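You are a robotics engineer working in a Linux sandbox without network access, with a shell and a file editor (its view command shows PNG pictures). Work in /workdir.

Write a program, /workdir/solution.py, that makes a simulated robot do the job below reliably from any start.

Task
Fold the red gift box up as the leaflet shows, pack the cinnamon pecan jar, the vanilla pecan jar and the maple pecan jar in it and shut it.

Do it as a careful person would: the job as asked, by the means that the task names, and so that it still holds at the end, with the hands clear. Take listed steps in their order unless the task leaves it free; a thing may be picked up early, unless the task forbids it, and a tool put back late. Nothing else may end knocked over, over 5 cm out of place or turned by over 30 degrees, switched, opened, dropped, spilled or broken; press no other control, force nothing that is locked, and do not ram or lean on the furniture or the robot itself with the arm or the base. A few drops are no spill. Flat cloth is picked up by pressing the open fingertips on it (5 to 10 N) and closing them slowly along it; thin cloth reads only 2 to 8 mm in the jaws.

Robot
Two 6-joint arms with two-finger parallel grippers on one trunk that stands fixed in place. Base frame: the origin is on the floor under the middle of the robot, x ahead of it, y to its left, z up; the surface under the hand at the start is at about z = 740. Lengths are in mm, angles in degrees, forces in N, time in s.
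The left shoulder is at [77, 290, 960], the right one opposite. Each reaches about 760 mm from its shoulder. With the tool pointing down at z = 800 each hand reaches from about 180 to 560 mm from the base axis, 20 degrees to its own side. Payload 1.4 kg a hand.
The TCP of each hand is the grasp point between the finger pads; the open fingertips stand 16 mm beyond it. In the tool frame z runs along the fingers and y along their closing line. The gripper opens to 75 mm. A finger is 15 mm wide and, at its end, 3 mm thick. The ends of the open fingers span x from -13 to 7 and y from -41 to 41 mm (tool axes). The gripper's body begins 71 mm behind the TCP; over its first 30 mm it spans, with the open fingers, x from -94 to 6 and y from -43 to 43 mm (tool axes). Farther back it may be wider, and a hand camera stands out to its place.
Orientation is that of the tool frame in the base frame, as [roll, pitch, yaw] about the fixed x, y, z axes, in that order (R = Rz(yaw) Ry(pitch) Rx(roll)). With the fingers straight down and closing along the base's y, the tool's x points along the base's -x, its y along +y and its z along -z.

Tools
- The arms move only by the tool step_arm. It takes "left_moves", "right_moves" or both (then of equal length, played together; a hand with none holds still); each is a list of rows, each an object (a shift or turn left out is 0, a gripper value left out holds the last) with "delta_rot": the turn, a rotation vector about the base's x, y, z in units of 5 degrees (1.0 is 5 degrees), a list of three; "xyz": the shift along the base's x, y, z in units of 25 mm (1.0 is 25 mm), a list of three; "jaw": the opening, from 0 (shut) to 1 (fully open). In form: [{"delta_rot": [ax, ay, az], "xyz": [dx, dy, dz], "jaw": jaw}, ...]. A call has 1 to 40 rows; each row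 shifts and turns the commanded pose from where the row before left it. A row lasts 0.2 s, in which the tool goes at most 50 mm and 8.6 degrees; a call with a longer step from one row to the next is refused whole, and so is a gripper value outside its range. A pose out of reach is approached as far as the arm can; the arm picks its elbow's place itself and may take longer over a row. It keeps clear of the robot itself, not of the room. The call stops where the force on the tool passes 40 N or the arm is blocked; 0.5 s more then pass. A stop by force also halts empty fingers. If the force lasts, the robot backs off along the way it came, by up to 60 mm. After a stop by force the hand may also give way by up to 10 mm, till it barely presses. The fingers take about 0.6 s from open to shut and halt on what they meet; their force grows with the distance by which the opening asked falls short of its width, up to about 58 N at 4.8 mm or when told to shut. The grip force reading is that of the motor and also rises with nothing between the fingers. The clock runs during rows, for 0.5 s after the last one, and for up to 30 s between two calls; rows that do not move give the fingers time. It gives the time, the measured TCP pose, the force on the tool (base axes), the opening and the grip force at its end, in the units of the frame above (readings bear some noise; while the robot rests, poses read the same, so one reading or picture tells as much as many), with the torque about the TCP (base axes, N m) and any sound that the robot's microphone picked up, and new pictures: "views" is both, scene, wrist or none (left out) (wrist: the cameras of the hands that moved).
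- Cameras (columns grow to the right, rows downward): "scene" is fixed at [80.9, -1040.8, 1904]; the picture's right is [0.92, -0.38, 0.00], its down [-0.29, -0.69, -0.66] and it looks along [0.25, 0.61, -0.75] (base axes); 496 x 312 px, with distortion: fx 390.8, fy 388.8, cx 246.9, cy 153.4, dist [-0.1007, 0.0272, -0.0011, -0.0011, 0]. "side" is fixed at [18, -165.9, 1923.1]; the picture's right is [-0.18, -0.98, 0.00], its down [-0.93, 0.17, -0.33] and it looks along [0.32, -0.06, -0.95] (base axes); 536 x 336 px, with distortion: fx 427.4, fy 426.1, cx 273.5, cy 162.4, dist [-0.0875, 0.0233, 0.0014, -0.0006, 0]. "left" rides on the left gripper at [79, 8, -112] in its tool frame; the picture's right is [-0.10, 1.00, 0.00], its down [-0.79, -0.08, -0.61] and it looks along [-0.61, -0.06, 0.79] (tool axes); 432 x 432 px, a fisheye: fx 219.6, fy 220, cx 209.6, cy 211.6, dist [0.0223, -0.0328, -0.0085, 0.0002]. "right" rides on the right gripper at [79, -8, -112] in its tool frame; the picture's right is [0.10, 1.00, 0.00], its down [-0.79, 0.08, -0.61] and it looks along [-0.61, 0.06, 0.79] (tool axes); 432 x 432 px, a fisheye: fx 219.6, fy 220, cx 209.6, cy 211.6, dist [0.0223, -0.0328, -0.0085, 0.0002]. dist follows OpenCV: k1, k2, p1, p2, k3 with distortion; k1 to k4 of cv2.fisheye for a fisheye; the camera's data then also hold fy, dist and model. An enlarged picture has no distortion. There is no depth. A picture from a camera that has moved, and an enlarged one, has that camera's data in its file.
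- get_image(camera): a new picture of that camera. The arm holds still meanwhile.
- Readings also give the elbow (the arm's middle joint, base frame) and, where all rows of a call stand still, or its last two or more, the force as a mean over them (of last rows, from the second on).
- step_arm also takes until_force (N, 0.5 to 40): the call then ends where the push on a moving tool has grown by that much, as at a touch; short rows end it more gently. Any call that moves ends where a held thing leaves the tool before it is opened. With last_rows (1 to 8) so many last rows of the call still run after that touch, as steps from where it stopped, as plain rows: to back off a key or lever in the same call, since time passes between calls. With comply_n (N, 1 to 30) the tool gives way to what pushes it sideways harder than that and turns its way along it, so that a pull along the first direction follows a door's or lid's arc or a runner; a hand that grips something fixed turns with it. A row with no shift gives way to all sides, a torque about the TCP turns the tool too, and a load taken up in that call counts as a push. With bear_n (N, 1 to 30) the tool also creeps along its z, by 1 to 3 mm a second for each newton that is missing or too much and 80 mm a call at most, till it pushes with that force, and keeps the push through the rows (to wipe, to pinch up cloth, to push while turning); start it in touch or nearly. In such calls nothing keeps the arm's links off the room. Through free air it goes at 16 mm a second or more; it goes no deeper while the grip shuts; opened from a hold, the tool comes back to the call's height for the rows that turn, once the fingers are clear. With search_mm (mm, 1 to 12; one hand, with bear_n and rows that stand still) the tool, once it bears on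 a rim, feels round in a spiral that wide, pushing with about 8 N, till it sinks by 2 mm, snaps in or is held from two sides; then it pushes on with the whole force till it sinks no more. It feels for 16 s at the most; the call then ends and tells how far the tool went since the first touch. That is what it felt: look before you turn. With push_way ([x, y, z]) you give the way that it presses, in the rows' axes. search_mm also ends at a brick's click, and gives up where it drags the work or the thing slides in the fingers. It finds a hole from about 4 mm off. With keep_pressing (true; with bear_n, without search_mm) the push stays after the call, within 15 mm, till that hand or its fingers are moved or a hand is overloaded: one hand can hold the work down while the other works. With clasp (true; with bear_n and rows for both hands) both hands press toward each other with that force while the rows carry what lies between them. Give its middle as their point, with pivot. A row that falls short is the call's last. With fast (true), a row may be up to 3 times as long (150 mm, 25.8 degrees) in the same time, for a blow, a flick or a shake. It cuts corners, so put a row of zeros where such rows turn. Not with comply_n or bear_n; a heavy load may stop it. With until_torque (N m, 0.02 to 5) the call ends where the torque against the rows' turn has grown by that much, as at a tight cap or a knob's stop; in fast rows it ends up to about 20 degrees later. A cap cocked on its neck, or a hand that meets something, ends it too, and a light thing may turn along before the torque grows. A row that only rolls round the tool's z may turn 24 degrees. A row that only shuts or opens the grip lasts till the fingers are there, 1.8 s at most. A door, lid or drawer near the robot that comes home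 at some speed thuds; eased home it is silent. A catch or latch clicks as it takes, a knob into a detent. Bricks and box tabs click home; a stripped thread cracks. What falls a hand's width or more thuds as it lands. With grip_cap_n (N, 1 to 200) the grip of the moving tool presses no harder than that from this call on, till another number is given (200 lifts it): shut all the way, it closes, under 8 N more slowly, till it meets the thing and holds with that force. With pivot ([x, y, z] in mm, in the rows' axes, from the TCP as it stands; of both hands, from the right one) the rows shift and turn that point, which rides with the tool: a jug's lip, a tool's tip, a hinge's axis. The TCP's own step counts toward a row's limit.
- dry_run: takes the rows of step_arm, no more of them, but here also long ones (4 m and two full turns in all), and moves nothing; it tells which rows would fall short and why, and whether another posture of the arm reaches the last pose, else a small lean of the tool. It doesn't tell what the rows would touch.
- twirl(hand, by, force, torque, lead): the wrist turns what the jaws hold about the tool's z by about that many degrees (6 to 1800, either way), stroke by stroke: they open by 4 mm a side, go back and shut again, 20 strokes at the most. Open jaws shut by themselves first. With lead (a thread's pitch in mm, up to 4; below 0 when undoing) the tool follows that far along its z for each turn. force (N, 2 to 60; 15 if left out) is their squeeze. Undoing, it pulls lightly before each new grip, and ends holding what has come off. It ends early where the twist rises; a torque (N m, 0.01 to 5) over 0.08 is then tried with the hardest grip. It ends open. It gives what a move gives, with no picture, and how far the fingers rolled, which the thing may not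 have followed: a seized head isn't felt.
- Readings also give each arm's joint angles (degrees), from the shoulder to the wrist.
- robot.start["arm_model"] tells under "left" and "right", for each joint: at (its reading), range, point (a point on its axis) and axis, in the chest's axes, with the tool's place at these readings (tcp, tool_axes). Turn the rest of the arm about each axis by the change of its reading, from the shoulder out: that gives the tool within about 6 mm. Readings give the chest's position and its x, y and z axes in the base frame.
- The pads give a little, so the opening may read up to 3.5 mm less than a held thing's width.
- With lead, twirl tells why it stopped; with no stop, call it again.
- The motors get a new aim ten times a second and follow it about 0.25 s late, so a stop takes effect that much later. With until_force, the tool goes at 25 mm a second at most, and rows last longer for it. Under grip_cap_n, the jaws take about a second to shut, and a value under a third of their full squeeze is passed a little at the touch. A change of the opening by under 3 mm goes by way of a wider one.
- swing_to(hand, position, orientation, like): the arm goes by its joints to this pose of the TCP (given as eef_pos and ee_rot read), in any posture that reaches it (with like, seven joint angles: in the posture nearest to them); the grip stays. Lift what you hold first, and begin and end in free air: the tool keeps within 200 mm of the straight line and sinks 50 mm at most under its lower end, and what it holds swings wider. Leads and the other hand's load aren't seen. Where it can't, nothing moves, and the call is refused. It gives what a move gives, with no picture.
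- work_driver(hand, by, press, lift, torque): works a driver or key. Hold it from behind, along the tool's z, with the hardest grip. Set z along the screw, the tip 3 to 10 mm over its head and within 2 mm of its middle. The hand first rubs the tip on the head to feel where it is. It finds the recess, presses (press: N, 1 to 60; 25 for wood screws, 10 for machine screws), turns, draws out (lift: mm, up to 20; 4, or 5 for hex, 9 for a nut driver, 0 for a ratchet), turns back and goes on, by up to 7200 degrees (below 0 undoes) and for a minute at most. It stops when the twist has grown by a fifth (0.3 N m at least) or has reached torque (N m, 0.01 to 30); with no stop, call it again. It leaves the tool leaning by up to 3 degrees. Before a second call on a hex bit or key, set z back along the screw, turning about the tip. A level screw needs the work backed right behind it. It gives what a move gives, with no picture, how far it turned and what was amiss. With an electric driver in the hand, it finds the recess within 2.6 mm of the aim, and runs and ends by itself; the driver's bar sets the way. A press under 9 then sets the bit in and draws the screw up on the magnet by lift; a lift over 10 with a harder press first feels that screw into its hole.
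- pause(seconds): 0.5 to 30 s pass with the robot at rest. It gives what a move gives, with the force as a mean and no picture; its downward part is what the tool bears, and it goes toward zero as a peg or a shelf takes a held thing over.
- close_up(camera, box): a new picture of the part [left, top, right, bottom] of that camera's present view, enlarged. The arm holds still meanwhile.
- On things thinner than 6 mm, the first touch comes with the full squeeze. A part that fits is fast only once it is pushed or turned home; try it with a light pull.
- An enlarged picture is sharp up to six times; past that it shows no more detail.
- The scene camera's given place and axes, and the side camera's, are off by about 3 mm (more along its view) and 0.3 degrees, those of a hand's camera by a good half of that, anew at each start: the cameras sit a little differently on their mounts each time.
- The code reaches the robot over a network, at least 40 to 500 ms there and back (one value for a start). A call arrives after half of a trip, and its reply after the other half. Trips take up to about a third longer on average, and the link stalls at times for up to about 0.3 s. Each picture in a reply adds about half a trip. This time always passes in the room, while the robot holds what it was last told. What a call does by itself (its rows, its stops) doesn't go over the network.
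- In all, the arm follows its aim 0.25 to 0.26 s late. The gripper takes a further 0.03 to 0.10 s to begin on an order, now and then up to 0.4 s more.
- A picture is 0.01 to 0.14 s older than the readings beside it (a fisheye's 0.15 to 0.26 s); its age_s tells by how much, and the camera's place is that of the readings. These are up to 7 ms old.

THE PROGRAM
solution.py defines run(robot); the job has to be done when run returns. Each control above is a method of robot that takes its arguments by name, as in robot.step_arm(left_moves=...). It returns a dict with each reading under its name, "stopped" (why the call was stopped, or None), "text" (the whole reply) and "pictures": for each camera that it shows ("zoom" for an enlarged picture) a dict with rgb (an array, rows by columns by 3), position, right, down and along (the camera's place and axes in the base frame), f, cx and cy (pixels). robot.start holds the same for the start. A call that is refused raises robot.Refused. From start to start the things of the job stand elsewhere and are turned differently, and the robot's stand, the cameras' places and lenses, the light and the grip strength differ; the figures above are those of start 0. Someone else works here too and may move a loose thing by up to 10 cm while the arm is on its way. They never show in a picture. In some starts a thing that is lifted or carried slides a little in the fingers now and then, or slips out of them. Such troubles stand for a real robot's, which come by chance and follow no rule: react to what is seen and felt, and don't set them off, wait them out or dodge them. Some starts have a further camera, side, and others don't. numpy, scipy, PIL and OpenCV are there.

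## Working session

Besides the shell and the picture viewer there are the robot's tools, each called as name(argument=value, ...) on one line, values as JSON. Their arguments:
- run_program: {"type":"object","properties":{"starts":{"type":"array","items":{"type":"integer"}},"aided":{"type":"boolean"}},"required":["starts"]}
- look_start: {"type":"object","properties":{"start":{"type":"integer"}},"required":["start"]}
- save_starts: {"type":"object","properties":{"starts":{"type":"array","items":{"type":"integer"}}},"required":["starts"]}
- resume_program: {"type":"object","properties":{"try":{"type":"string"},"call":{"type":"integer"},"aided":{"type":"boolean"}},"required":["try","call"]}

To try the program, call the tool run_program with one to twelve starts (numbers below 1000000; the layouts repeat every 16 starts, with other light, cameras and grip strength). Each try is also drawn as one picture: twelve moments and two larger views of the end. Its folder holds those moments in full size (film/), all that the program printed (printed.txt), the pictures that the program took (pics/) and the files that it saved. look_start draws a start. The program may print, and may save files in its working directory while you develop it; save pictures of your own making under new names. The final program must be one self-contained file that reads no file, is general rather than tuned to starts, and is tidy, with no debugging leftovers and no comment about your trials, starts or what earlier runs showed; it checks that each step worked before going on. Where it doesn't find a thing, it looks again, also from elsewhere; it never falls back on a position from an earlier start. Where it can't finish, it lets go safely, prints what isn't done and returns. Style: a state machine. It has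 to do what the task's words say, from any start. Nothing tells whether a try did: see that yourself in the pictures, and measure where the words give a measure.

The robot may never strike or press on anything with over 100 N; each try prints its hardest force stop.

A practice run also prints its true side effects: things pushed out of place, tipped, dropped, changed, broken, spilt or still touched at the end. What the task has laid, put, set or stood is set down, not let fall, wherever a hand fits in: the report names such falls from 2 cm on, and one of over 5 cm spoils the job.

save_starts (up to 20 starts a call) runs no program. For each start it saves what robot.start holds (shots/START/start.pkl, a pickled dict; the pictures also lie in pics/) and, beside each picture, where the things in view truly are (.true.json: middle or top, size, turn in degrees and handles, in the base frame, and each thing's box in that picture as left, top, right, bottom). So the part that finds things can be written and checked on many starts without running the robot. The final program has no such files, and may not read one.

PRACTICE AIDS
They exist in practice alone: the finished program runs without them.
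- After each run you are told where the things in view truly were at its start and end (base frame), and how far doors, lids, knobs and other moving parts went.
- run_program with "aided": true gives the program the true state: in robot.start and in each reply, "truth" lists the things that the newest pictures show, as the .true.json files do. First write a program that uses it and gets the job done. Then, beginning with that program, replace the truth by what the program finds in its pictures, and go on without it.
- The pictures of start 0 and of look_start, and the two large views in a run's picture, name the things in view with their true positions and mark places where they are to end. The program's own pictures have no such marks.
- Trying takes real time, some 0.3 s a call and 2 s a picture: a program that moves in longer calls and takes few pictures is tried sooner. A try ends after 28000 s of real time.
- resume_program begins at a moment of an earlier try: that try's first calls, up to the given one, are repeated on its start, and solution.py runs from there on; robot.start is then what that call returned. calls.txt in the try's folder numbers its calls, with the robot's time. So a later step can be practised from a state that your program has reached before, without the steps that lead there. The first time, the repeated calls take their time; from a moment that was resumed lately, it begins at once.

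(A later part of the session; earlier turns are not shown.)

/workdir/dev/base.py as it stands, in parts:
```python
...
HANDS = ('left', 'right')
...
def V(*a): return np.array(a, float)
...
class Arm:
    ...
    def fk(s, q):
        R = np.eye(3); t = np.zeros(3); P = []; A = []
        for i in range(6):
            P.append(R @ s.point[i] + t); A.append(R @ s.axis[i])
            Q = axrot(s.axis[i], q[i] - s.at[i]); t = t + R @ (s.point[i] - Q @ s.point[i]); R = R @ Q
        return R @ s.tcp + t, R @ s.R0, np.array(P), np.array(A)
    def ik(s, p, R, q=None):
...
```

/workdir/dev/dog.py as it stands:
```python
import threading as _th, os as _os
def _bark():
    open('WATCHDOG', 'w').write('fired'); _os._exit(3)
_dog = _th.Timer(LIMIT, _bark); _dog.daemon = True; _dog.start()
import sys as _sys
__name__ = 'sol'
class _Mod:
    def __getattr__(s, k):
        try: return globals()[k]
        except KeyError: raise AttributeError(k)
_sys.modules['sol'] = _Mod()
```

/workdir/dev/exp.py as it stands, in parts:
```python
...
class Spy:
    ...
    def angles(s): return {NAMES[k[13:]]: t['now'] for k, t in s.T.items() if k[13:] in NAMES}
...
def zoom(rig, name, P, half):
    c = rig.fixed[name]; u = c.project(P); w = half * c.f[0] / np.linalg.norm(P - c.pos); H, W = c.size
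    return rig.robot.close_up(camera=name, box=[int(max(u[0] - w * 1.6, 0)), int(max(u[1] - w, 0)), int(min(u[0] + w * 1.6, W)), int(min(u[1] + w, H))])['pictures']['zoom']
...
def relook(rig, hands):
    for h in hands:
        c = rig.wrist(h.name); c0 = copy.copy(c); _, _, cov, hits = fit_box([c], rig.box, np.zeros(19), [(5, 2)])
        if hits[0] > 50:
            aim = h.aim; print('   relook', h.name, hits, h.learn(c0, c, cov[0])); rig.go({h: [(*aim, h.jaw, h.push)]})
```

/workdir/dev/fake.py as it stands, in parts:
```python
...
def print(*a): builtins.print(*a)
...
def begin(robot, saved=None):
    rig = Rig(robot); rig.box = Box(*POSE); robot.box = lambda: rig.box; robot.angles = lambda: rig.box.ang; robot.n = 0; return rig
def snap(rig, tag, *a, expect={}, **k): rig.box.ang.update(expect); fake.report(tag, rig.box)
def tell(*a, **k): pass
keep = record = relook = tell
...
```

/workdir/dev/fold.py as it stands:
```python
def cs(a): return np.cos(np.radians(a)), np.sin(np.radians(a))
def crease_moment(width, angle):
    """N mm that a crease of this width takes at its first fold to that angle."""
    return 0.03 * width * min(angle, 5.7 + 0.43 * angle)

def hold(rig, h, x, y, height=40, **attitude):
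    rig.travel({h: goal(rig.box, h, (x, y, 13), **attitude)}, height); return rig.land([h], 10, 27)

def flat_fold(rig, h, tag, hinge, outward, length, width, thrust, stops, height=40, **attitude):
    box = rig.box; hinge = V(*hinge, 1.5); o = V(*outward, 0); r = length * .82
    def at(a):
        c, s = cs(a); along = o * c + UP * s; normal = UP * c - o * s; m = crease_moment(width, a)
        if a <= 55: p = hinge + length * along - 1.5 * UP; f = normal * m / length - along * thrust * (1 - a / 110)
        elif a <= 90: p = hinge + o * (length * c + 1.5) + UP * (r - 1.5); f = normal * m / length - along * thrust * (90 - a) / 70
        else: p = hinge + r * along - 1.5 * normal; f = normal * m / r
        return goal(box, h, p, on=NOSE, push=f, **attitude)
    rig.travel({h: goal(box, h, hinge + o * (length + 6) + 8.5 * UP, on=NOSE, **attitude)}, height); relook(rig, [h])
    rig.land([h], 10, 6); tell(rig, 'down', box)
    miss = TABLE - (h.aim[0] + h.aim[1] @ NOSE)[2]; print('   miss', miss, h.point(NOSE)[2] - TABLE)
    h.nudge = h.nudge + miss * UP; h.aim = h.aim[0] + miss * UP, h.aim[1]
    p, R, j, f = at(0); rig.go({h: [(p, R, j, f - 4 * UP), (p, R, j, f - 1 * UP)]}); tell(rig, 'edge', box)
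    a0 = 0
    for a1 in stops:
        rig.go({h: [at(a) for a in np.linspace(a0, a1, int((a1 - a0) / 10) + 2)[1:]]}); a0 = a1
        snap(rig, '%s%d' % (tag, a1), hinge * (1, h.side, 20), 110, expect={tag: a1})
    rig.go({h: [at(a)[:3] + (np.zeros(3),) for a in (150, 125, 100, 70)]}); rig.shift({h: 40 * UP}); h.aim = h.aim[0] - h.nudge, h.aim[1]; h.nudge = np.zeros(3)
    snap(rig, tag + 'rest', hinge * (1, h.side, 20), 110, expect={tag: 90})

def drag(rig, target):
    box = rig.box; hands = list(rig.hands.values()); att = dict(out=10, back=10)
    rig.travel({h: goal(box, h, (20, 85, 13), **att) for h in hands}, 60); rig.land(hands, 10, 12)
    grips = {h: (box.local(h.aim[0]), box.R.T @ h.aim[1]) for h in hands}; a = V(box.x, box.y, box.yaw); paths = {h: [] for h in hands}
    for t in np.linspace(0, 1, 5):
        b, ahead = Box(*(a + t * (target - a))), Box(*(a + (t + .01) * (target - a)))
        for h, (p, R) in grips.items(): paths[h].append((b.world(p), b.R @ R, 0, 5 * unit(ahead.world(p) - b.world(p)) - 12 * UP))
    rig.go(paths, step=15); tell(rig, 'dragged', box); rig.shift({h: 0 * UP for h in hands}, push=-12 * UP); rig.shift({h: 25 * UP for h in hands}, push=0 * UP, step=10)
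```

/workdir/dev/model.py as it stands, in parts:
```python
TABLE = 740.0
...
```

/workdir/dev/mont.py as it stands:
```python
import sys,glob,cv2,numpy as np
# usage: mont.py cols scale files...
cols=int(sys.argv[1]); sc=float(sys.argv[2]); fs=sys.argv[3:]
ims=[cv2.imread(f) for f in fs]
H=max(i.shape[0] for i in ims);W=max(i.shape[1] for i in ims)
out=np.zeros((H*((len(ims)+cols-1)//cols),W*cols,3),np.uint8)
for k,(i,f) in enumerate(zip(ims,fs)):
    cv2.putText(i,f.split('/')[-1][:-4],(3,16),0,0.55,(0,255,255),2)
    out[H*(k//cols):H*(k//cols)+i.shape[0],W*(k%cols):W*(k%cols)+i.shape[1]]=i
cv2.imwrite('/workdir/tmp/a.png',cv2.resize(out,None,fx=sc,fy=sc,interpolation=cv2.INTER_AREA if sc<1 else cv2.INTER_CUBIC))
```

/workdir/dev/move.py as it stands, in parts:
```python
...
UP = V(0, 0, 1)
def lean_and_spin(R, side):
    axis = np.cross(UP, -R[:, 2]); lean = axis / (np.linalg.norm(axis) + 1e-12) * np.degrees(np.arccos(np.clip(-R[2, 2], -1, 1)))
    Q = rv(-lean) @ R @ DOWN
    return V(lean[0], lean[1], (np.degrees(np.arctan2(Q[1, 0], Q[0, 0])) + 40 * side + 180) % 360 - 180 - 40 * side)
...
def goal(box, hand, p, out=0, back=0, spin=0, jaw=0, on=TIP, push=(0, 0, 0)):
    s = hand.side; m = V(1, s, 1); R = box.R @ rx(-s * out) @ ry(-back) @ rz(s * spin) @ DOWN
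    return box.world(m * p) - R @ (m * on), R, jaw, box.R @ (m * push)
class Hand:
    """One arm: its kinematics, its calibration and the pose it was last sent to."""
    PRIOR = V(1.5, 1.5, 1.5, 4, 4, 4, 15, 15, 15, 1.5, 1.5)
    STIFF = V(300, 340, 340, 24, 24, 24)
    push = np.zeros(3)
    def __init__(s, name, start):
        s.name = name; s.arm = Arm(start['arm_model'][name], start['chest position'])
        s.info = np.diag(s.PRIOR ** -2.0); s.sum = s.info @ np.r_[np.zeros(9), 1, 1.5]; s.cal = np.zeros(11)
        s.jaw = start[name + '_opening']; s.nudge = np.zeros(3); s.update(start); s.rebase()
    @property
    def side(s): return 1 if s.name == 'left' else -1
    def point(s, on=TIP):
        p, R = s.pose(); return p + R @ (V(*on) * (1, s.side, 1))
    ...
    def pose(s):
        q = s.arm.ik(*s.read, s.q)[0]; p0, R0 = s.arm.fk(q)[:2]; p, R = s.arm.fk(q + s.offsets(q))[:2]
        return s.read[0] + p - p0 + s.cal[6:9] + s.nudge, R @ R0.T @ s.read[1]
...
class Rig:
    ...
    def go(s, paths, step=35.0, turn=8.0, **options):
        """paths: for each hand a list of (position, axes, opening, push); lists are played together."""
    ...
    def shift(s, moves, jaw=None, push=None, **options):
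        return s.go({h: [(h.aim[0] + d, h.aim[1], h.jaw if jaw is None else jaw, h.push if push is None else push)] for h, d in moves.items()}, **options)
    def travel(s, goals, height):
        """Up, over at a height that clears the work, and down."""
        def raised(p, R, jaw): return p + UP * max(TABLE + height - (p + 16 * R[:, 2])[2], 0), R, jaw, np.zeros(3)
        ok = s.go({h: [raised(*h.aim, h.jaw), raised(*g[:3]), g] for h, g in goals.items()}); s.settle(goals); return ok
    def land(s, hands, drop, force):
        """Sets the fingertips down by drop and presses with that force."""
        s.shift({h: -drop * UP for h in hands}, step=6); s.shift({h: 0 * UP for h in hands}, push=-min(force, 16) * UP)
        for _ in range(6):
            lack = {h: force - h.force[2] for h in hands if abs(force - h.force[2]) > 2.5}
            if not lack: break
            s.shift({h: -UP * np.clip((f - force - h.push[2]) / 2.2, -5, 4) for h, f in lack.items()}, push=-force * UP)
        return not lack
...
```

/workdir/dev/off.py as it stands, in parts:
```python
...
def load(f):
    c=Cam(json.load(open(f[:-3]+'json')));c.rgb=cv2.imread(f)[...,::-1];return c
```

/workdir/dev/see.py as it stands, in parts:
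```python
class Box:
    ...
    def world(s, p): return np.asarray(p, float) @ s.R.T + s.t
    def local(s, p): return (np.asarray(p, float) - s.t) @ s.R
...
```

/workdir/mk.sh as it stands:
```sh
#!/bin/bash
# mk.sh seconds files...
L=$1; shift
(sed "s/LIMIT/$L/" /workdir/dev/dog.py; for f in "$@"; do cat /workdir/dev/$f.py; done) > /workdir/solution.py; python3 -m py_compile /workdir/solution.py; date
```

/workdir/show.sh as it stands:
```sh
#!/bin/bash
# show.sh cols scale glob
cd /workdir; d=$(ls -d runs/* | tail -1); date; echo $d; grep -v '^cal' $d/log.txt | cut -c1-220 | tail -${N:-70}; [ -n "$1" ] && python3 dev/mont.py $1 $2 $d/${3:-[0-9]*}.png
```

View /workdir/tmp/a.png

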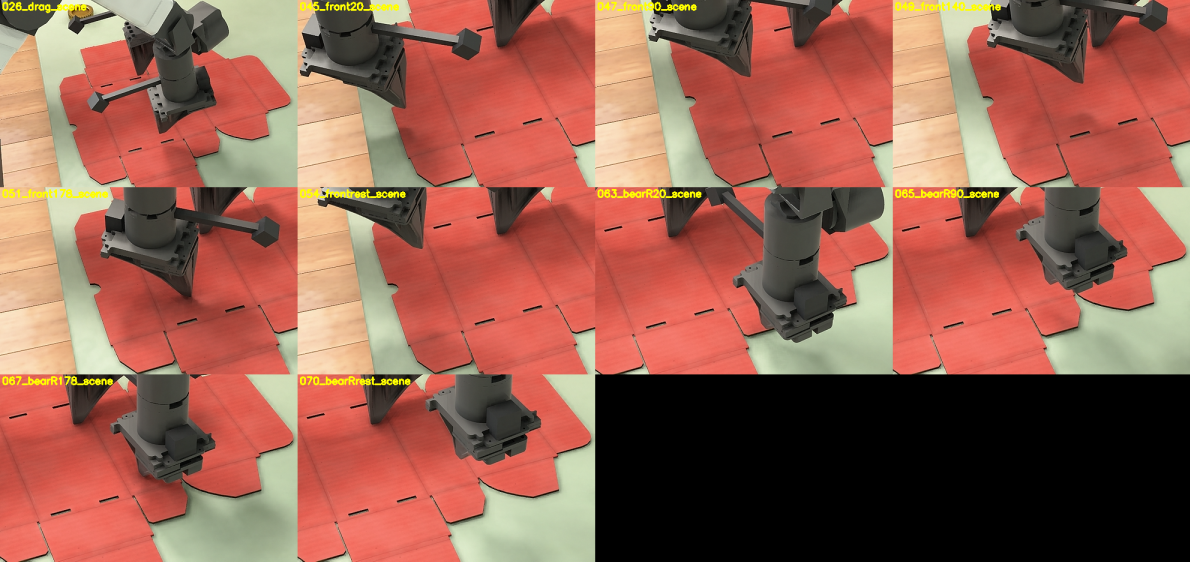

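```bash
cd /workdir; cat > dev/stiff.py <<'E'
import sys
exec(open('/workdir/dev/base.py').read())
np.set_printoptions(precision=2,suppress=True)
st=pickle.load(open('/workdir/shots/9/start.pkl','rb'))
for n in HANDS:
    arm=Arm(st['arm_model'][n],st['chest position']); X=[];Y=[];last=None
    for run in sys.argv[1:]:
        f=open('/workdir/runs/%s/joints.pkl'%run,'rb')
        for _ in range(9999):
            try: m,q,read,cmd,F,M,push=pickle.load(f)
            except EOFError: break
            if m!=n or (last is not None and np.allclose(last,cmd[0])): continue
            last=cmd[0]; q=arm.ik(*read,q)[0]; qc=arm.ik(*cmd,q)[0]; p,R,P,A=arm.fk(q)
            tau=np.cross(A,(p-P)/1000)@F+A@np.array(M); g=np.cross(A,(p+R@V(-44,0,-130)-P)/1000)@V(0,0,-10)
            X.append(np.c_[tau,g,np.ones(6)]);Y.append(q-qc)
    X=np.array(X);Y=np.array(Y)
    for j in range(6):
        c=np.linalg.lstsq(X[:,j],Y[:,j],rcond=1e-6)[0]; print(n,j,len(Y),'k',round(57.3/c[0]),c[1:],'rms',(X[:,j]@c-Y[:,j]).std().round(2),Y[:,j].std().round(2))
E
python3 dev/stiff.py 022_start9
python3 - <<'E'
s=open('/workdir/dev/fold.py').read()
a=s.index('def flat_fold'); b=s.index('def drag')
s=s[:a]+'''def flat_fold(rig, h, tag, hinge, outward, length, width, thrust, stops, attitude, height=40):
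    box = rig.box; hinge = V(*hinge, 1.5); o = V(*outward, 0); r = length * .82; on = attitude(0)['on']
    def at(a):
        c, s = cs(a); along = o * c + UP * s; normal = UP * c - o * s; m = crease_moment(width, a)
        if a <= 55: p = hinge + length * along - 1.5 * UP; f = normal * m / length - along * thrust * (1 - a / 110)
        elif a <= 90: p = hinge + o * (length * c + 1.5) + UP * (r - 1.5); f = normal * m / length - along * thrust * (90 - a) / 70
        else: p = hinge + r * along - 1.5 * normal; f = normal * m / r
        return goal(box, h, p, push=f, **attitude(a))
    rig.travel({h: goal(box, h, hinge + o * (length + 6) + 8.5 * UP, **attitude(0))}, height); relook(rig, [h])
    rig.land([h], 10, 7); tell(rig, 'down', box)
    miss = TABLE - (h.aim[0] + h.aim[1] @ (V(*on) * (1, h.side, 1)))[2]; print('   miss', miss, h.point(on)[2] - TABLE)
    h.nudge = h.nudge + miss * UP; h.aim = h.aim[0] + miss * UP, h.aim[1]
    p, R, j, f = at(0); rig.go({h: [(p, R, j, f - 6 * UP), (p, R, j, f - 3 * UP)]}); tell(rig, 'edge', box)
    a0 = 0
    for a1 in stops:
        rig.go({h: [at(a) for a in np.linspace(a0, a1, int((a1 - a0) / (10 if a0 else 4)) + 2)[1:]]}); a0 = a1
        snap(rig, '%s%d' % (tag, a1), hinge * (1, h.side, 20), 110, expect={tag: a1})
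    rig.go({h: [at(a)[:3] + (np.zeros(3),) for a in (150, 125, 100, 70)]}); rig.shift({h: 40 * UP}); h.aim = h.aim[0] - h.nudge, h.aim[1]; h.nudge = np.zeros(3)
    snap(rig, tag + 'rest', hinge * (1, h.side, 20), 110, expect={tag: 90})

'''+s[b:]
open('/workdir/dev/fold.py','w').write(s)
E
cat > dev/e9.py <<'E'
def run(robot):
    rig = begin(robot, '022_start9/drag'); box = rig.box; L, R = rig.hands['left'], rig.hands['right']
    rig.travel({R: goal(box, R, (-100, 100, 60), spin=-60)}, 40)
    hold(rig, L, 38, 50, out=17)
    flat_fold(rig, R, 'front', (-56.5, 55), (-1, 0), 65.2, 200, 9, (10, 40, 90, 140, 178), lambda a: dict(out=np.interp(a, (20, 100), (5, 30)), back=np.interp(a, (0, 90, 150), (4, -4, -6)), spin=-90, jaw=75, on=(0, -37.5, 16)))
    keep(rig, 'front')
    flat_fold(rig, R, 'bearR', (84, 100), (0, 1), 52, 60, 6, (20, 90, 178), lambda a: dict(out=np.interp(a, (0, 120, 170), (4, 4, -3)), spin=0, jaw=75, on=(0, 37.5, 16)), height=90)
    keep(rig, 'bear')
E
./mk.sh 900 base model see move exp fold e9; python3 dev/fake.py 401 14 4
```

```text
left 0 13 k 1050 [ 0.   -0.01] rms 0.05 0.06
left 1 13 k 404 [-0.05  0.02] rms 0.15 0.55
left 2 13 k 504 [ 0.04 -0.16] rms 0.2 0.31
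left 3 13 k 21 [0.36 0.14] rms 0.9 1.64
left 4 13 k 13 [ 6.79 -0.17] rms 0.5 1.69
left 5 13 k 17 [-7519.8     -0.99] rms 0.23 0.36
right 0 37 k 441 [0.   0.05] rms 0.1 0.11
right 1 37 k 427 [-0.1   0.32] rms 0.2 0.35
right 2 37 k 453 [0.02 0.23] rms 0.14 0.22
right 3 37 k 118 [-1.1  -0.12] rms 0.55 0.63
right 4 37 k 16 [ 8.91 -0.33] rms 0.5 0.98
right 5 37 k 28 [384.84   0.15] rms 0.27 0.36
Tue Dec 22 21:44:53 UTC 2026
   miss -4.3087311496492475e-11 -4.22593005851013e-05
front10        t=13  | l:finger-base 0 z13..16, r:finger-front 0 z13..16
front40        t=15  | l:finger-base 0 z13..16, r:finger-front 0 z13..16
front90        t=17  | l:finger-base 0 z13..16, r:finger-front 0 z-4..16
front140       t=19  | l:finger-base 0 z13..16, r:finger-front 0 z10..16
front178       t=20  | l:finger-base 0 z13..16, r:finger-base 0 z13..16, r:finger-front 0 z10..16, r:finger-back 0 z4..16
frontrest      t=24  | l:finger-base 0 z13..16
   miss -7.264588930411264e-11 -0.0001012428351714334
bearR20        t=32  | l:finger-base 0 z13..16, r:finger-bearR 0 z11..16
bearR90        t=34 joint=6(r3) | l:finger-base 0 z13..16, r:finger-bearR 0 z4..16
  REACH right 5.3 [28.2 79.  17.7 81.5 86.4 24.2]
  REACH right 7.1 [28.9 77.2 21.8 79.1 86.4 24.9]
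  REACH right 9.2 [29.5 77.4 22.  78.5 86.4 25.6]
  REACH right 13.5 [30.5 78.  22.  78.2 87.6 26.5]
  REACH right 18.0 [31.4 78.6 22.  78.  88.8 27.4]
  REACH right 22.5 [32.2 79.4 22.  77.9 90.  28.2]
  REACH right 26.5 [32.9 80.2 22.  77.8 91.2 28.9]
  REACH right 29.6 [33.5 81.1 22.  77.5 92.4 29.6]
  REACH right 30.0 [33.6 81.8 22.  76.8 92.6 29.7]
bearR178       t=37 joint=6(r3) hands=2(body/finger) | l:finger-base 0 z13..16, r:finger-base 0 z10..16, r:finger-back 0 z10..16, r:finger-bearR 0 z13..16
  REACH right 23.3 [32.3 79.4 22.1 77.9 90.2 28.3]
  REACH right 11.8 [30.1 77.7 22.1 78.2 87.  26.1]
  REACH right 4.9 [28.2 75.4 24.9 77.6 86.3 24.3]
  REACH right 11.1 [25.7 73.1 20.5 84.6 86.3 21.8]
bearRrest      t=40 joint=3(r3) hands=2(body/finger) | l:finger-base 0 z13..16
```

```bash
cd /workdir; sed -i 's/STIFF = V(300, 340, 340, 24, 24, 24)/STIFF = V(430, 430, 430, 21, 16, 20)/' dev/move.py
sed -i 's/(4, 4, -3)), spin=0/(4, 4, -3)), back=np.interp(a, (20, 100), (5, 22)), spin=0/; s/hold(rig, L, 38, 50, out=17)/hold(rig, L, 38, 62, out=17)/' dev/e9.py; ./mk.sh 900 base model see move exp fold e9; python3 dev/fake.py 401 14 4 | cut -d'|' -f1 | tail -5
```

```text
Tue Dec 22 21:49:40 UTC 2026
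   miss -4.320099833421409e-11 -6.018425949605444e-05
bearR20        t=32  
bearR90        t=34  
bearR178       t=37 hands=1(body/body) 
bearRrest      t=40 hands=3(body/body) 
```

resume_program(try="022_start9", call=26, aided=true)

```text
start 9: the program ran to its end; ended at 98 s after 47 calls; force stops 0; side effects: gift box is still touched; picture: runs/023_start9/film.png
truly, at the start (base frame, mm): red gift box middle [388.0, 30.0, 741.0], turned -82.0 degrees; cinnamon pecan jar middle [518.0, 240.0, 761.0], turned -59.0 degrees; red gift box inside top [392.0, 31.0, 743.0], turned -82.0 degrees; vanilla pecan jar middle [604.0, 217.0, 761.0], turned 11.0 degrees; maple pecan jar middle [361.0, -273.0, 761.0], turned -90.0 degrees; red gift box right front ear middle [319.0, -106.0, 741.0], turned to -0.0 degrees (shut 90.0, open 0.0); red gift box right outer wall middle [407.0, -104.0, 741.0], turned to -0.0 degrees (shut 90.0, open 0.0); red gift box front wall middle [300.0, 18.0, 741.0], turned to 0.0 degrees (shut 90.0, open 0.0); red gift box right wall top middle [412.0, -140.0, 741.0], turned to 0.0 degrees (shut 90.0, open 0.0); red gift box right inner wall middle [417.0, -175.0, 741.0], turned to 0.0 degrees (shut 90.0, open 0.0); red gift box right back ear middle [492.0, -81.0, 741.0], turned to 0.0 degrees (shut 90.0, open 0.0); large flame ring middle [355.0, 380.0, 749.0], turned -81.0 degrees; red gift box back wall middle [476.0, 43.0, 741.0], turned to -0.0 degrees (shut 90.0, open 0.0); red gift box left front ear middle [284.0, 142.0, 741.0], turned to -0.0 degrees (shut 90.0, open 0.0); red gift box left outer wall middle [369.0, 165.0, 741.0], turned to -0.0 degrees (shut 90.0, open 0.0); red gift box right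 lid wing middle [579.0, -60.0, 741.0], turned to 0.0 degrees (shut 90.0, open 0.0)
truly, at the end (base frame, mm): red gift box middle [402.0, 14.0, 741.0], turned -85.0 degrees; cinnamon pecan jar middle [518.0, 240.0, 761.0], turned -59.0 degrees; red gift box inside top [406.0, 14.0, 743.0], turned -85.0 degrees; vanilla pecan jar middle [604.0, 217.0, 761.0], turned 11.0 degrees; maple pecan jar middle [361.0, -273.0, 761.0], turned -90.0 degrees; red gift box left back ear middle [479.0, 146.0, 742.0], turned to 0.1 degrees (shut 90.0, open 0.0); red gift box left outer wall middle [391.0, 149.0, 742.0], turned to 0.0 degrees (shut 90.0, open 0.0); red gift box back wall middle [491.0, 21.0, 741.0], turned to 0.0 degrees (shut 90.0, open 0.0); red gift box right back ear middle [500.0, -104.0, 742.0], turned to 0.0 degrees (shut 90.0, open 0.0); red gift box left wall top middle [388.0, 185.0, 742.0], turned to -0.0 degrees (shut 90.0, open 0.0); red gift box right outer wall middle [414.0, -122.0, 742.0], turned to 0.4 degrees (shut 90.0, open 0.0); red gift box right lid wing middle [588.0, -87.0, 742.0], turned to 0.2 degrees (shut 90.0, open 0.0); red gift box left front ear middle [304.0, 131.0, 742.0], turned to 0.0 degrees (shut 90.0, open 0.0); red gift box left inner wall middle [385.0, 220.0, 742.0], turned to -0.0 degrees (shut 90.0, open 0.0); red gift box left lid wing middle [568.0, 144.0, 742.0], turned to 0.0 degrees (shut 90.0, open 0.0); red gift box front wall middle [314.0, 6.0, 742.0], turned to 0.5 degrees (shut 90.0, open 0.0)
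truly, parts that move: red gift box right front ear turns from 90 (shut) to 0 (open) degrees: -0 at the start, -0 to -0 on the way, 0 at the end; red gift box right outer wall turns from 90 (shut) to 0 (open) degrees: -0 at the start, -0 to 0.4 on the way, 0.4 at the end; red gift box front wall turns from 90 (shut) to 0 (open) degrees: 0 at the start, 0 to 0.5 on the way, 0.5 at the end; red gift box right wall top turns from 90 (shut) to 0 (open) degrees: 0 at the start, 0 to 0 on the way, -0 at the end; red gift box right inner wall turns from 90 (shut) to 0 (open) degrees: 0 at the start, 0 to 0 on the way, -0 at the end; red gift box right back ear turns from 90 (shut) to 0 (open) degrees: 0 at the start, 0 to 0 on the way, 0 at the end; red gift box back wall turns from 90 (shut) to 0 (open) degrees: -0 at the start, -0 to 0.1 on the way, 0 at the end; red gift box left front ear turns from 90 (shut) to 0 (open) degrees: -0 at the start, -0 to -0 on the way, 0 at the end
```

```bash
cd /workdir; ./show.sh 4 0.6
```

```text
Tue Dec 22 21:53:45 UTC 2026
runs/023_start9
   relook right [124] [ 0.6 -2.  -1.4 -0.5  0.2 -0. ]
   down | l 37,64,-2 e -1,2,-1 F -1,1,27 o0 | r -90,-55,5 e 0,1,-1 F 2,2,7 o74
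   miss -2.9090909092199126 2.309571646987706
   edge | l 36,63,-2 e -2,1,-1 F 0,1,27 o0 | r -81,-58,3 e 4,-2,0 F -5,2,4 o74
   front10 | l 36,63,-2 e -2,1,-1 F 0,0,26 o0 | r -62,-51,14 e 21,4,1 F -1,0,-1 o74
# 45 front10 t 61.0 box 402 14 741 5 0 
   front40 | l 37,63,-2 e -2,1,-1 F -1,1,26 o0 | r -51,-53,42 e 18,2,0 F 2,1,-1 o74
# 47 front40 t 63.1 box 402 14 741 5 0 
   front90 | l 37,63,-2 e -2,1,-1 F -1,2,25 o0 | r -6,-52,52 e 15,2,1 F 2,2,-1 o74
# 49 front90 t 65.8 box 402 14 741 5 0 
   front140 | l 37,63,-2 e -2,1,-1 F 0,1,26 o0 | r 37,-57,31 e 16,-3,-3 F -4,-1,1 o74
# 51 front140 t 68.3 box 402 14 741 5 0 
   front178 | l 37,63,-2 e -1,1,-1 F 1,1,25 o0 | r 35,-59,4 e 1,-6,3 F -5,-3,15 o74
# 53 front178 t 70.5 box 402 14 741 5 0 
   frontrest | l 37,63,-2 e -2,1,-1 F 0,2,26 o0 | r -43,-53,93 e 0,2,-2 F 2,1,-1 o74
# 56 frontrest t 74.2 box 402 14 741 5 0 
KEEP front 56
   relook right [146] [-1.4 -0.7  0.   0.   0.1  0.2]
   down | l 37,63,-2 e -1,1,-1 F 1,2,26 o0 | r 83,-123,3 e -1,-2,0 F 1,1,5 o74
   miss -1.2948930816492066e-10 0.11518305041226995
   edge | l 37,63,-2 e -1,1,-1 F 1,2,25 o0 | r 83,-111,4 e -1,3,2 F -1,-4,2 o74
   bearR20 | l 37,63,-2 e -1,1,-1 F 0,2,26 o0 | r 85,-103,22 e 1,8,1 F -4,-3,1 o74
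# 66 bearR20 t 88.2 box 402 14 741 5 0 
   bearR90 | l 37,63,-2 e -1,1,-1 F 0,1,25 o0 | r 83,-63,45 e -1,2,0 F 4,2,-1 o74
# 68 bearR90 t 91.1 box 402 14 741 5 0 
   bearR178 | l 37,63,-2 e -1,1,-1 F -1,1,26 o0 | r 81,-21,7 e -3,-1,4 F -4,-4,10 o74
# 70 bearR178 t 94.3 box 402 14 741 5 0 
   bearRrest | l 37,62,-2 e -1,1,-1 F 0,0,27 o0 | r 85,-83,83 e 1,-1,-2 F 0,-1,-2 o75
# 73 bearRrest t 97.6 box 402 14 741 5 0 
KEEP bear 73
```

```bash
cd /workdir; cat > dev/e9.py <<'E'
def run(robot):
    rig = begin(robot, '022_start9/drag'); box = rig.box; L, R = rig.hands['left'], rig.hands['right']; h = R
    rig.travel({R: goal(box, R, (-100, 100, 60), spin=-60)}, 40)
    hold(rig, L, 38, 62, out=17); keep(rig, 'held')
    for i, (thrust, back, press) in enumerate(((5, 4, 6), (9, 4, 14), (5, 15, 8), (5, -25, 5))):
        att = dict(out=0, back=back, spin=-90, jaw=75 if back > 0 else 0, on=(0, -37.5 if back > 0 else 3, 16)); on = att['on']
        if back < 0: att['back'] = 14
        rig.travel({h: goal(box, h, (-127, 55, 10), **att)}, 20)
        if i == 0: relook(rig, [h])
        rig.land([h], 10, 7); miss = TABLE - (h.aim[0] + h.aim[1] @ (V(*on) * (1, h.side, 1)))[2]
        def show(t):
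            z = zoom(rig, 'scene', box.world((-115, -55, 8)), 30); cv2.imwrite('%03d_%s.png' % (rig.robot.n, t), z['rgb'][..., ::-1])
            print(t, box.local(h.point(on)), h.force @ box.R, rig.r['right_moment'], lean_and_spin(box.R.T @ h.pose()[1], -1), rig.robot.angles().get('front'))
        print('miss', miss, box.local(h.point(on)))
        rig.go({h: [goal(box, h, (-121.7, 55, miss), push=(thrust, 0, -f), **att) for f in (3, press)]}); show('edge')
        for z, f in ((0, -1), (2, .5), (4, 1), (7, 1), (11, 1.2)):
            rig.go({h: [goal(box, h, (-121.7, 55, miss + z), push=(thrust, 0, f), **att)]}, step=1); show('z%d' % z)
E
./mk.sh 900 base model see move exp fold e9
```

```text
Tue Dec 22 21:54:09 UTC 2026
```

resume_program(try="022_start9", call=26, aided=true)

```text
start 9: the program ran to its end; ended at 120 s after 79 calls; force stops 0; side effects: gift box is still touched; gift box front is still touched; picture: runs/024_start9/film.png
truly, at the start (base frame, mm): red gift box middle [388.0, 30.0, 741.0], turned -82.0 degrees; cinnamon pecan jar middle [518.0, 240.0, 761.0], turned -59.0 degrees; red gift box inside top [392.0, 31.0, 743.0], turned -82.0 degrees; vanilla pecan jar middle [604.0, 217.0, 761.0], turned 11.0 degrees; maple pecan jar middle [361.0, -273.0, 761.0], turned -90.0 degrees; red gift box right front ear middle [319.0, -106.0, 741.0], turned to -0.0 degrees (shut 90.0, open 0.0); red gift box right outer wall middle [407.0, -104.0, 741.0], turned to -0.0 degrees (shut 90.0, open 0.0); red gift box front wall middle [300.0, 18.0, 741.0], turned to 0.0 degrees (shut 90.0, open 0.0); red gift box right wall top middle [412.0, -140.0, 741.0], turned to 0.0 degrees (shut 90.0, open 0.0); red gift box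 right inner wall middle [417.0, -175.0, 741.0], turned to 0.0 degrees (shut 90.0, open 0.0); red gift box right back ear middle [492.0, -81.0, 741.0], turned to 0.0 degrees (shut 90.0, open 0.0); large flame ring middle [355.0, 380.0, 749.0], turned -81.0 degrees; red gift box back wall middle [476.0, 43.0, 741.0], turned to -0.0 degrees (shut 90.0, open 0.0); red gift box left front ear middle [284.0, 142.0, 741.0], turned to -0.0 degrees (shut 90.0, open 0.0); red gift box left outer wall middle [369.0, 165.0, 741.0], turned to -0.0 degrees (shut 90.0, open 0.0); red gift box right lid wing middle [579.0, -60.0, 741.0], turned to 0.0 degrees (shut 90.0, open 0.0)
truly, at the end (base frame, mm): red gift box middle [403.0, 14.0, 741.0], turned -85.0 degrees; cinnamon pecan jar middle [518.0, 240.0, 761.0], turned -59.0 degrees; red gift box inside top [407.0, 14.0, 743.0], turned -85.0 degrees; vanilla pecan jar middle [604.0, 217.0, 761.0], turned 11.0 degrees; maple pecan jar middle [361.0, -273.0, 761.0], turned -90.0 degrees; red gift box front wall middle [314.0, 6.0, 742.0], turned to 0.9 degrees (shut 90.0, open 0.0); red gift box left back ear middle [479.0, 146.0, 742.0], turned to 0.1 degrees (shut 90.0, open 0.0); red gift box left outer wall middle [391.0, 149.0, 742.0], turned to 0.0 degrees (shut 90.0, open 0.0); red gift box right front ear middle [326.0, -119.0, 742.0], turned to 0.0 degrees (shut 90.0, open 0.0); red gift box back wall middle [491.0, 21.0, 742.0], turned to 0.0 degrees (shut 90.0, open 0.0); red gift box left wall top middle [388.0, 185.0, 742.0], turned to -0.0 degrees (shut 90.0, open 0.0); red gift box left front ear middle [304.0, 130.0, 742.0], turned to 0.0 degrees (shut 90.0, open 0.0); red gift box left inner wall middle [385.0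, 220.0, 742.0], turned to -0.0 degrees (shut 90.0, open 0.0); red gift box left lid wing middle [568.0, 144.0, 742.0], turned to 0.0 degrees (shut 90.0, open 0.0); red gift box right outer wall middle [414.0, -122.0, 742.0], turned to 0.2 degrees (shut 90.0, open 0.0); red gift box lid middle [578.0, 29.0, 742.0], turned to -0.0 degrees (shut 90.0, open 0.0)
truly, parts that move: red gift box right front ear turns from 90 (shut) to 0 (open) degrees: -0 at the start, -0 to -0 on the way, 0 at the end; red gift box right outer wall turns from 90 (shut) to 0 (open) degrees: -0 at the start, -0 to 0.2 on the way, 0.2 at the end; red gift box front wall turns from 90 (shut) to 0 (open) degrees: 0 at the start, 0 to 4.1 on the way, 0.9 at the end; red gift box right wall top turns from 90 (shut) to 0 (open) degrees: 0 at the start, 0 to 0 on the way, -0 at the end; red gift box right inner wall turns from 90 (shut) to 0 (open) degrees: 0 at the start, 0 to 0 on the way, -0 at the end; red gift box right back ear turns from 90 (shut) to 0 (open) degrees: 0 at the start, 0 to 0 on the way, 0 at the end; red gift box back wall turns from 90 (shut) to 0 (open) degrees: -0 at the start, -0 to 0.1 on the way, 0 at the end; red gift box left front ear turns from 90 (shut) to 0 (open) degrees: -0 at the start, -0 to -0 on the way, 0 at the end
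```

```bash
cd /workdir; ./show.sh 6 0.5
```

```text
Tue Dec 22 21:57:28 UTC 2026
runs/024_start9
KEEP held 34
   relook right [115] [ 0.3 -1.9 -1.6 -0.5  0.3 -0.1]
miss -1.6363636365449565 [-128.4  -54.2    1.6]
edge [-125.2  -56.6    1.3] [-3.5  0.7 10.5] [-0.02, 0.44, -0.04] [-0.2 -3.4 90.1] 0.1
z0 [-123.6  -56.6    1.9] [-3.9  2.3  5.4] [-0.07, 0.27, -0.02] [-0.5 -3.4 90.1] 0.1
z2 [-122.6  -56.7    2.3] [-3.3  0.1  3.1] [-0.04, 0.26, -0.03] [-0.5 -3.6 90.2] 0.1
z4 [-119.6  -56.7    2.9] [-0.3  2.8 -1.7] [-0.03, 0.1, -0.01] [-0.5 -4.4 90.2] 0.1
z7 [-119.5  -56.7    3.8] [-2.6 -0.  -3. ] [0.08, 0.04, 0.01] [-0.5 -4.5 90.3] 0.9
z11 [-119.   -56.8    8. ] [-2.3  0.4 -3.5] [0.04, 0.09, -0.03] [-0.6 -4.6 90.3] 4.1
miss -3.8636363638539706 [-127.7  -54.8    1.9]
edge [-124.6  -57.5    0.4] [-3.7  1.2 22.3] [0.01, 1.06, -0.01] [-0.6 -3.5 90. ] 0.9
z0 [-123.6  -57.4    1.1] [-5.7  2.6 13.6] [-0.05, 0.7, -0.01] [-0.6 -3.4 89.8] 0.9
z2 [-123.7  -56.9    1.5] [-6.  -0.1  9.2] [0.08, 0.56, -0.04] [-0.6 -3.5 89.9] 0.9
z4 [-123.8  -57.     2. ] [-6.5 -1.   6.9] [0.08, 0.43, 0.02] [-0.6 -3.5 89.9] 0.9
z7 [-117.7  -57.6    2.8] [-4.8 -1.9 -1.2] [0.01, 0.13, 0.05] [-1.  -5.  90.1] 0.9
z11 [-117.   -57.9    4.5] [-2.2  1.8 -2.7] [0.05, 0.08, 0.04] [-1.2 -5.3 90. ] 1.9
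miss -2.000000000162231 [-127.2  -53.4    2.7]
edge [-125.4  -54.6    2.1] [-6.2  0.1 16.8] [0.03, 0.73, -0.04] [ -0.3 -14.   89.7] 0.9
z0 [-124.9  -54.9    2.6] [-5.5  3.7 15. ] [-0.08, 0.78, -0.06] [ -0.2 -14.3  89.7] 0.9
z2 [-124.9  -54.6    2.9] [-5.8  1.7  9.5] [0.0, 0.58, 0.04] [ -0.2 -14.4  89.7] 0.9
z4 [-118.3  -54.2    3.9] [-2.1  0.7  0.5] [0.0, 0.15, 0.03] [ -0.1 -15.9  89.7] 0.7
z7 [-118.1  -53.8    5.1] [-1.9  0.6 -2.3] [0.07, 0.05, 0.02] [  0.  -16.   89.6] 1.2
z11 [-117.6  -53.8    7.4] [-1.4 -0.1 -2.6] [0.08, 0.03, 0.0] [  0.1 -16.   89.6] 3.4
miss -4.363636363595333 [-127.4  -55.5    3.7]
edge [-124.8  -58.2    2.5] [-12.8   1.7  27.2] [0.1, 0.14, 0.11] [ -1.3 -14.   89.9] 1.0
z0 [-124.6  -58.3    2.8] [-12.2   1.9  26.2] [0.13, 0.16, 0.03] [ -1.5 -13.9  89.8] 1.0
z2 [-124.7  -58.1    3.1] [-11.5   3.7  21.3] [-0.02, 0.08, 0.05] [ -0.9 -14.2  89.7] 1.0
z4 [-124.6  -57.7    3.6] [-9.6  3.  15.4] [-0.01, 0.09, 0.05] [ -0.8 -14.1  89.6] 1.0
z7 [-117.4  -55.7    4.6] [-2.5 -1.8  1.9] [-0.02, 0.13, -0.02] [ -0.4 -15.7  89.3] 0.7
z11 [-117.3  -55.1    6. ] [-2.1  0.3 -2.9] [0.03, 0.0, -0.04] [ -0.3 -15.8  89.4] 0.9
```

View /workdir/tmp/a.png

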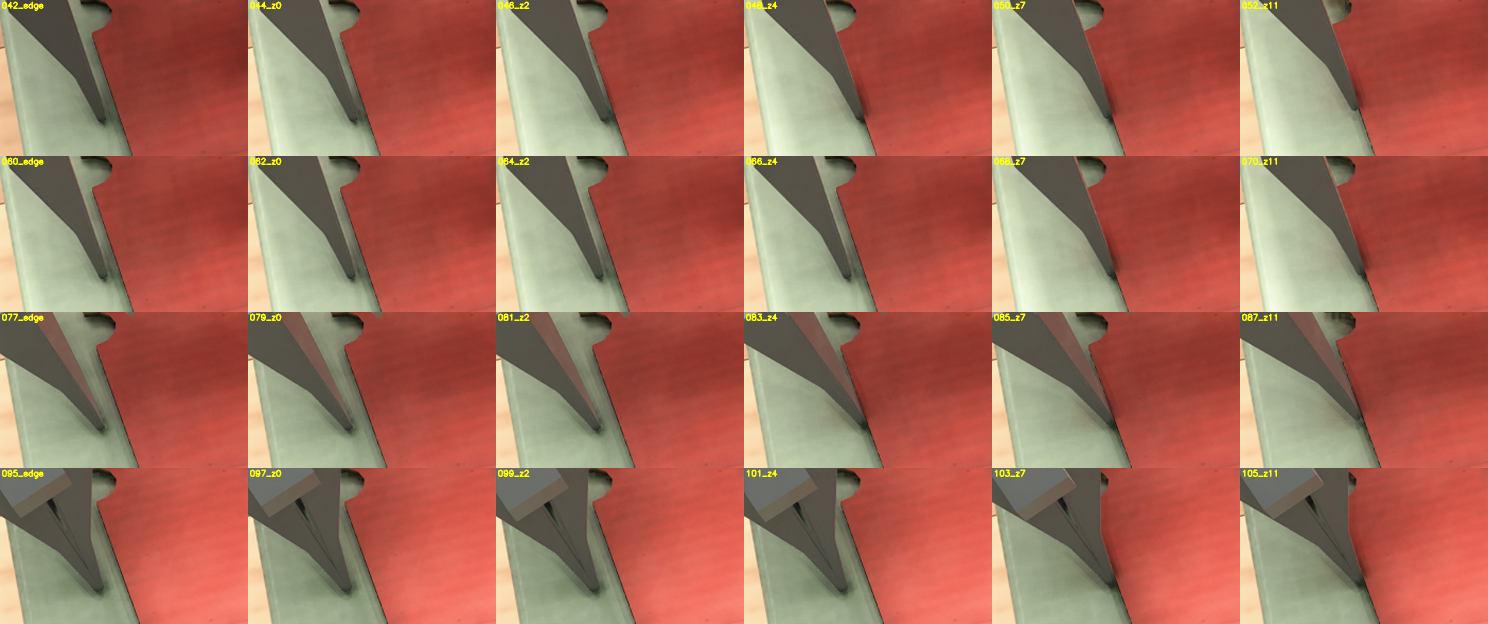

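```bash
cd /workdir; python3 - <<'E'
s=open('/workdir/dev/fold.py').read()
a=s.index("    rig.travel({h: goal(box, h, hinge + o * (length + 6)"); b=s.index("    a0 = 0\n")
s=s[:a]+'''    rig.travel({h: goal(box, h, hinge + o * (length + 4) + 8.5 * UP, **attitude(0))}, height); relook(rig, [h])
    rig.land([h], 10, 6); p, R, j, f = at(0); p[2] = h.aim[0][2]; rig.go({h: [(p, R, j, f - 4 * UP)]})
    for _ in range(10):
        print('   ease', box.local(h.point(on)), h.force @ box.R)
        if h.force[2] < 2.5: break
        rig.shift({h: UP * np.clip((h.force[2] - 2) / 3.5, 1, 3)})
    p, R, j, f = at(0); miss = p[2] - h.aim[0][2] + 1.5; h.nudge = h.nudge + miss * UP; h.aim = p, R; h.push = f; print('   miss', miss)
'''+s[b:]
open('/workdir/dev/fold.py','w').write(s)
E
cat > dev/e9.py <<'E'
def run(robot):
    rig = begin(robot, '024_start9/held'); box = rig.box; L, R = rig.hands['left'], rig.hands['right']
    flat_fold(rig, R, 'front', (-56.5, 55), (-1, 0), 65.2, 200, 9, (12, 40, 90, 140, 178), lambda a: dict(out=np.interp(a, (40, 110), (0, 30)), back=np.interp(a, (0, 90, 150), (4, 4, -6)), spin=-90, jaw=75, on=(0, -37.5, 16)))
    keep(rig, 'front')
    flat_fold(rig, R, 'bearR', (84, 100), (0, 1), 52, 60, 7, (20, 90, 178), lambda a: dict(out=np.interp(a, (0, 120, 170), (4, 4, 4)), back=np.interp(a, (40, 100), (5, 22)), spin=0, jaw=(j := np.interp(a, (90, 150), (75, 35))), on=(0, j / 2, 16)), height=90)
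    keep(rig, 'bear')
E
./mk.sh 900 base model see move exp fold e9; python3 dev/fake.py 401 14 4 | cut -d'|' -f1 | tail -3
```

```text
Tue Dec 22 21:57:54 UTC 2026
bearR90        t=31  
bearR178       t=34  
bearRrest      t=37  
```

resume_program(try="024_start9", call=34, aided=true)

```text
start 9: the program ran to its end; ended at 99 s after 39 calls; force stops 0; side effects: gift box is still touched; picture: runs/025_start9/film.png
truly, at the start (base frame, mm): red gift box middle [388.0, 30.0, 741.0], turned -82.0 degrees; cinnamon pecan jar middle [518.0, 240.0, 761.0], turned -59.0 degrees; red gift box inside top [392.0, 31.0, 743.0], turned -82.0 degrees; vanilla pecan jar middle [604.0, 217.0, 761.0], turned 11.0 degrees; maple pecan jar middle [361.0, -273.0, 761.0], turned -90.0 degrees; red gift box right front ear middle [319.0, -106.0, 741.0], turned to -0.0 degrees (shut 90.0, open 0.0); red gift box right outer wall middle [407.0, -104.0, 741.0], turned to -0.0 degrees (shut 90.0, open 0.0); red gift box front wall middle [300.0, 18.0, 741.0], turned to 0.0 degrees (shut 90.0, open 0.0); red gift box right wall top middle [412.0, -140.0, 741.0], turned to 0.0 degrees (shut 90.0, open 0.0); red gift box right inner wall middle [417.0, -175.0, 741.0], turned to 0.0 degrees (shut 90.0, open 0.0); red gift box right back ear middle [492.0, -81.0, 741.0], turned to 0.0 degrees (shut 90.0, open 0.0); large flame ring middle [355.0, 380.0, 749.0], turned -81.0 degrees; red gift box back wall middle [476.0, 43.0, 741.0], turned to -0.0 degrees (shut 90.0, open 0.0); red gift box left front ear middle [284.0, 142.0, 741.0], turned to -0.0 degrees (shut 90.0, open 0.0); red gift box left outer wall middle [369.0, 165.0, 741.0], turned to -0.0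 degrees (shut 90.0, open 0.0); red gift box right lid wing middle [579.0, -60.0, 741.0], turned to 0.0 degrees (shut 90.0, open 0.0)
truly, at the end (base frame, mm): red gift box middle [403.0, 13.0, 741.0], turned -85.0 degrees; cinnamon pecan jar middle [518.0, 240.0, 761.0], turned -59.0 degrees; red gift box inside top [407.0, 14.0, 743.0], turned -85.0 degrees; vanilla pecan jar middle [604.0, 217.0, 761.0], turned 11.0 degrees; maple pecan jar middle [361.0, -273.0, 761.0], turned -90.0 degrees; red gift box left back ear middle [479.0, 146.0, 742.0], turned to 0.1 degrees (shut 90.0, open 0.0); red gift box left outer wall middle [390.0, 149.0, 742.0], turned to 0.0 degrees (shut 90.0, open 0.0); red gift box back wall middle [492.0, 22.0, 741.0], turned to 0.0 degrees (shut 90.0, open 0.0); red gift box right back ear middle [503.0, -103.0, 744.0], turned to 6.2 degrees (shut 90.0, open 0.0); red gift box left wall top middle [387.0, 184.0, 742.0], turned to -0.0 degrees (shut 90.0, open 0.0); red gift box right outer wall middle [416.0, -122.0, 742.0], turned to 0.2 degrees (shut 90.0, open 0.0); red gift box left front ear middle [304.0, 129.0, 742.0], turned to 0.0 degrees (shut 90.0, open 0.0); red gift box right lid wing middle [590.0, -85.0, 742.0], turned to 0.1 degrees (shut 90.0, open 0.0); red gift box left inner wall middle [384.0, 219.0, 742.0], turned to -0.0 degrees (shut 90.0, open 0.0); red gift box front wall middle [315.0, 5.0, 742.0], turned to 0.3 degrees (shut 90.0, open 0.0); red gift box left lid wing middle [568.0, 146.0, 742.0], turned to 0.1 degrees (shut 90.0, open 0.0)
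truly, parts that move: red gift box right front ear turns from 90 (shut) to 0 (open) degrees: -0 at the start, -0 to -0 on the way, 0 at the end; red gift box right outer wall turns from 90 (shut) to 0 (open) degrees: -0 at the start, -0 to 0.2 on the way, 0.2 at the end; red gift box front wall turns from 90 (shut) to 0 (open) degrees: 0 at the start, 0 to 0.3 on the way, 0.3 at the end; red gift box right wall top turns from 90 (shut) to 0 (open) degrees: 0 at the start, 0 to 0 on the way, -0 at the end; red gift box right inner wall turns from 90 (shut) to 0 (open) degrees: 0 at the start, 0 to 0 on the way, -0 at the end; red gift box right back ear turns from 90 (shut) to 0 (open) degrees: 0 at the start, 0 to 11.1 on the way, 6.2 at the end; red gift box back wall turns from 90 (shut) to 0 (open) degrees: -0 at the start, -0 to 0.1 on the way, 0 at the end; red gift box left front ear turns from 90 (shut) to 0 (open) degrees: -0 at the start, -0 to -0 on the way, 0 at the end
```

```bash
cd /workdir; ./show.sh 5 0.5
```

```text
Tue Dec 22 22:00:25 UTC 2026
runs/025_start9
   relook right [114] [ 0.4 -1.9 -1.3 -0.6  0.2 -0.1]
   ease [-117.4  -57.2    2.9] [-6.8 -3.4 -0.4]
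   miss -1.409090909090878
   front12 | l 37,63,-1 e -1,1,-2 F 1,1,24 o0 | r -66,-52,18 e 17,3,2 F 0,0,-1 o75
# 44 front12 t 60.2 box 403 13 741 5 0 
   front40 | l 37,64,-1 e -1,1,-2 F 0,0,25 o0 | r -53,-53,45 e 16,2,0 F 0,0,-2 o75
# 46 front40 t 62.1 box 403 13 741 5 0 
   front90 | l 37,64,-1 e -1,1,-2 F 0,1,24 o0 | r -7,-57,58 e 14,-1,2 F 0,1,-1 o75
# 48 front90 t 64.7 box 403 13 741 5 0 
   front140 | l 37,64,-1 e -1,1,-2 F 0,2,26 o0 | r 36,-58,33 e 15,-4,-2 F -3,-2,0 o75
# 50 front140 t 67.3 box 403 13 741 5 0 
   front178 | l 37,63,-1 e -1,1,-2 F 1,0,24 o0 | r 35,-58,5 e 1,-5,4 F -5,-3,16 o74
# 52 front178 t 69.4 box 403 13 741 5 0 
   frontrest | l 36,63,-1 e -1,1,-2 F 0,1,24 o0 | r -43,-56,96 e 0,-1,-1 F 0,-1,-2 o75
# 55 frontrest t 73.2 box 403 13 741 5 0 
KEEP front 55
   relook right [144] [-3.2 -0.8  0.5  0.   0.  -0.3]
   ease [  81.9 -147.    -0. ] [-4.4 -4.8  2. ]
   miss 2.68181818181813
   bearR20 | l 36,63,-1 e -1,1,-2 F 0,2,25 o0 | r 82,-109,18 e -2,3,-3 F 0,-4,-3 o75
# 66 bearR20 t 87.8 box 403 13 741 5 0 bearR=11
   bearR90 | l 36,63,-1 e -1,1,-2 F 0,2,25 o0 | r 81,-60,44 e -3,4,-1 F 4,1,-1 o75
# 68 bearR90 t 90.7 box 403 13 741 5 0 bearR=6
   bearR178 | l 36,63,-1 e -1,1,-2 F 0,1,24 o0 | r 80,-42,8 e -4,-2,3 F -4,-2,9 o35
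# 70 bearR178 t 94.4 box 403 13 741 5 0 bearR=6
   bearRrest | l 36,63,-1 e -1,1,-2 F -1,2,24 o0 | r 83,-83,81 e -1,-1,-1 F -1,0,-2 o74
# 73 bearRrest t 98.0 box 403 13 741 5 0 bearR=6
KEEP bear 73
```

```bash
cd /workdir; cat > dev/e9.py <<'E'
def run(robot):
    rig = begin(robot, '024_start9/held'); box = rig.box; L, R = rig.hands['left'], rig.hands['right']; h = R
    for tag, hinge, o, length, thrust, att in (('front', (-56.5, 55, 0), (-1, 0, 0), 65, 9, dict(back=4, spin=-90, jaw=75, on=(0, -37.5, 16))),
            ('outerR', (0, 103, 0), (0, 1, 0), 135, 5, dict(out=4, jaw=75, on=(0, 37.5, 16))), ('fearR', (-84, 100, 0), (0, 1, 0), 52, 6, dict(out=4, jaw=75, on=(0, 37.5, 16)))):
        hinge, o, on = V(*hinge), V(*o), att['on']; e = hinge + o * length
        rig.travel({h: goal(box, h, e + 4 * o + 10 * UP, **att)}, 50); relook(rig, [h])
        rig.land([h], 10, 6); p, R, j, f = goal(box, h, e, push=-thrust * o, **att); p[2] = h.aim[0][2]; rig.go({h: [(p, R, j, f - 6 * UP)]})
        def show(t, pic=True):
            if pic: z = zoom(rig, 'scene', box.world(e * (1, -1, 1) + 12 * UP), 40); cv2.imwrite('%03d_%s.png' % (rig.robot.n, t), z['rgb'][..., ::-1])
            print(tag, t, box.local(h.point(on)), h.force @ box.R, lean_and_spin(box.R.T @ h.pose()[1], -1), rig.robot.angles().get(tag))
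        for _ in range(10):
            show('ease', 0)
            if h.force[2] < 2.5: break
            rig.shift({h: UP * np.clip((h.force[2] - 2) / 3.5, 1, 3)})
        z = 0
        for dz in (3, 3, 4, 5, 6, 8, 10):
            rig.shift({h: UP * dz - o * (np.sqrt(length ** 2 - max(z - 4, 0) ** 2) - np.sqrt(length ** 2 - max(z + dz - 4, 0) ** 2))}, step=1); z += dz; show('z%d' % z)
E
./mk.sh 900 base model see move exp fold e9
```

```text
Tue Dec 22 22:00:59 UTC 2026
```

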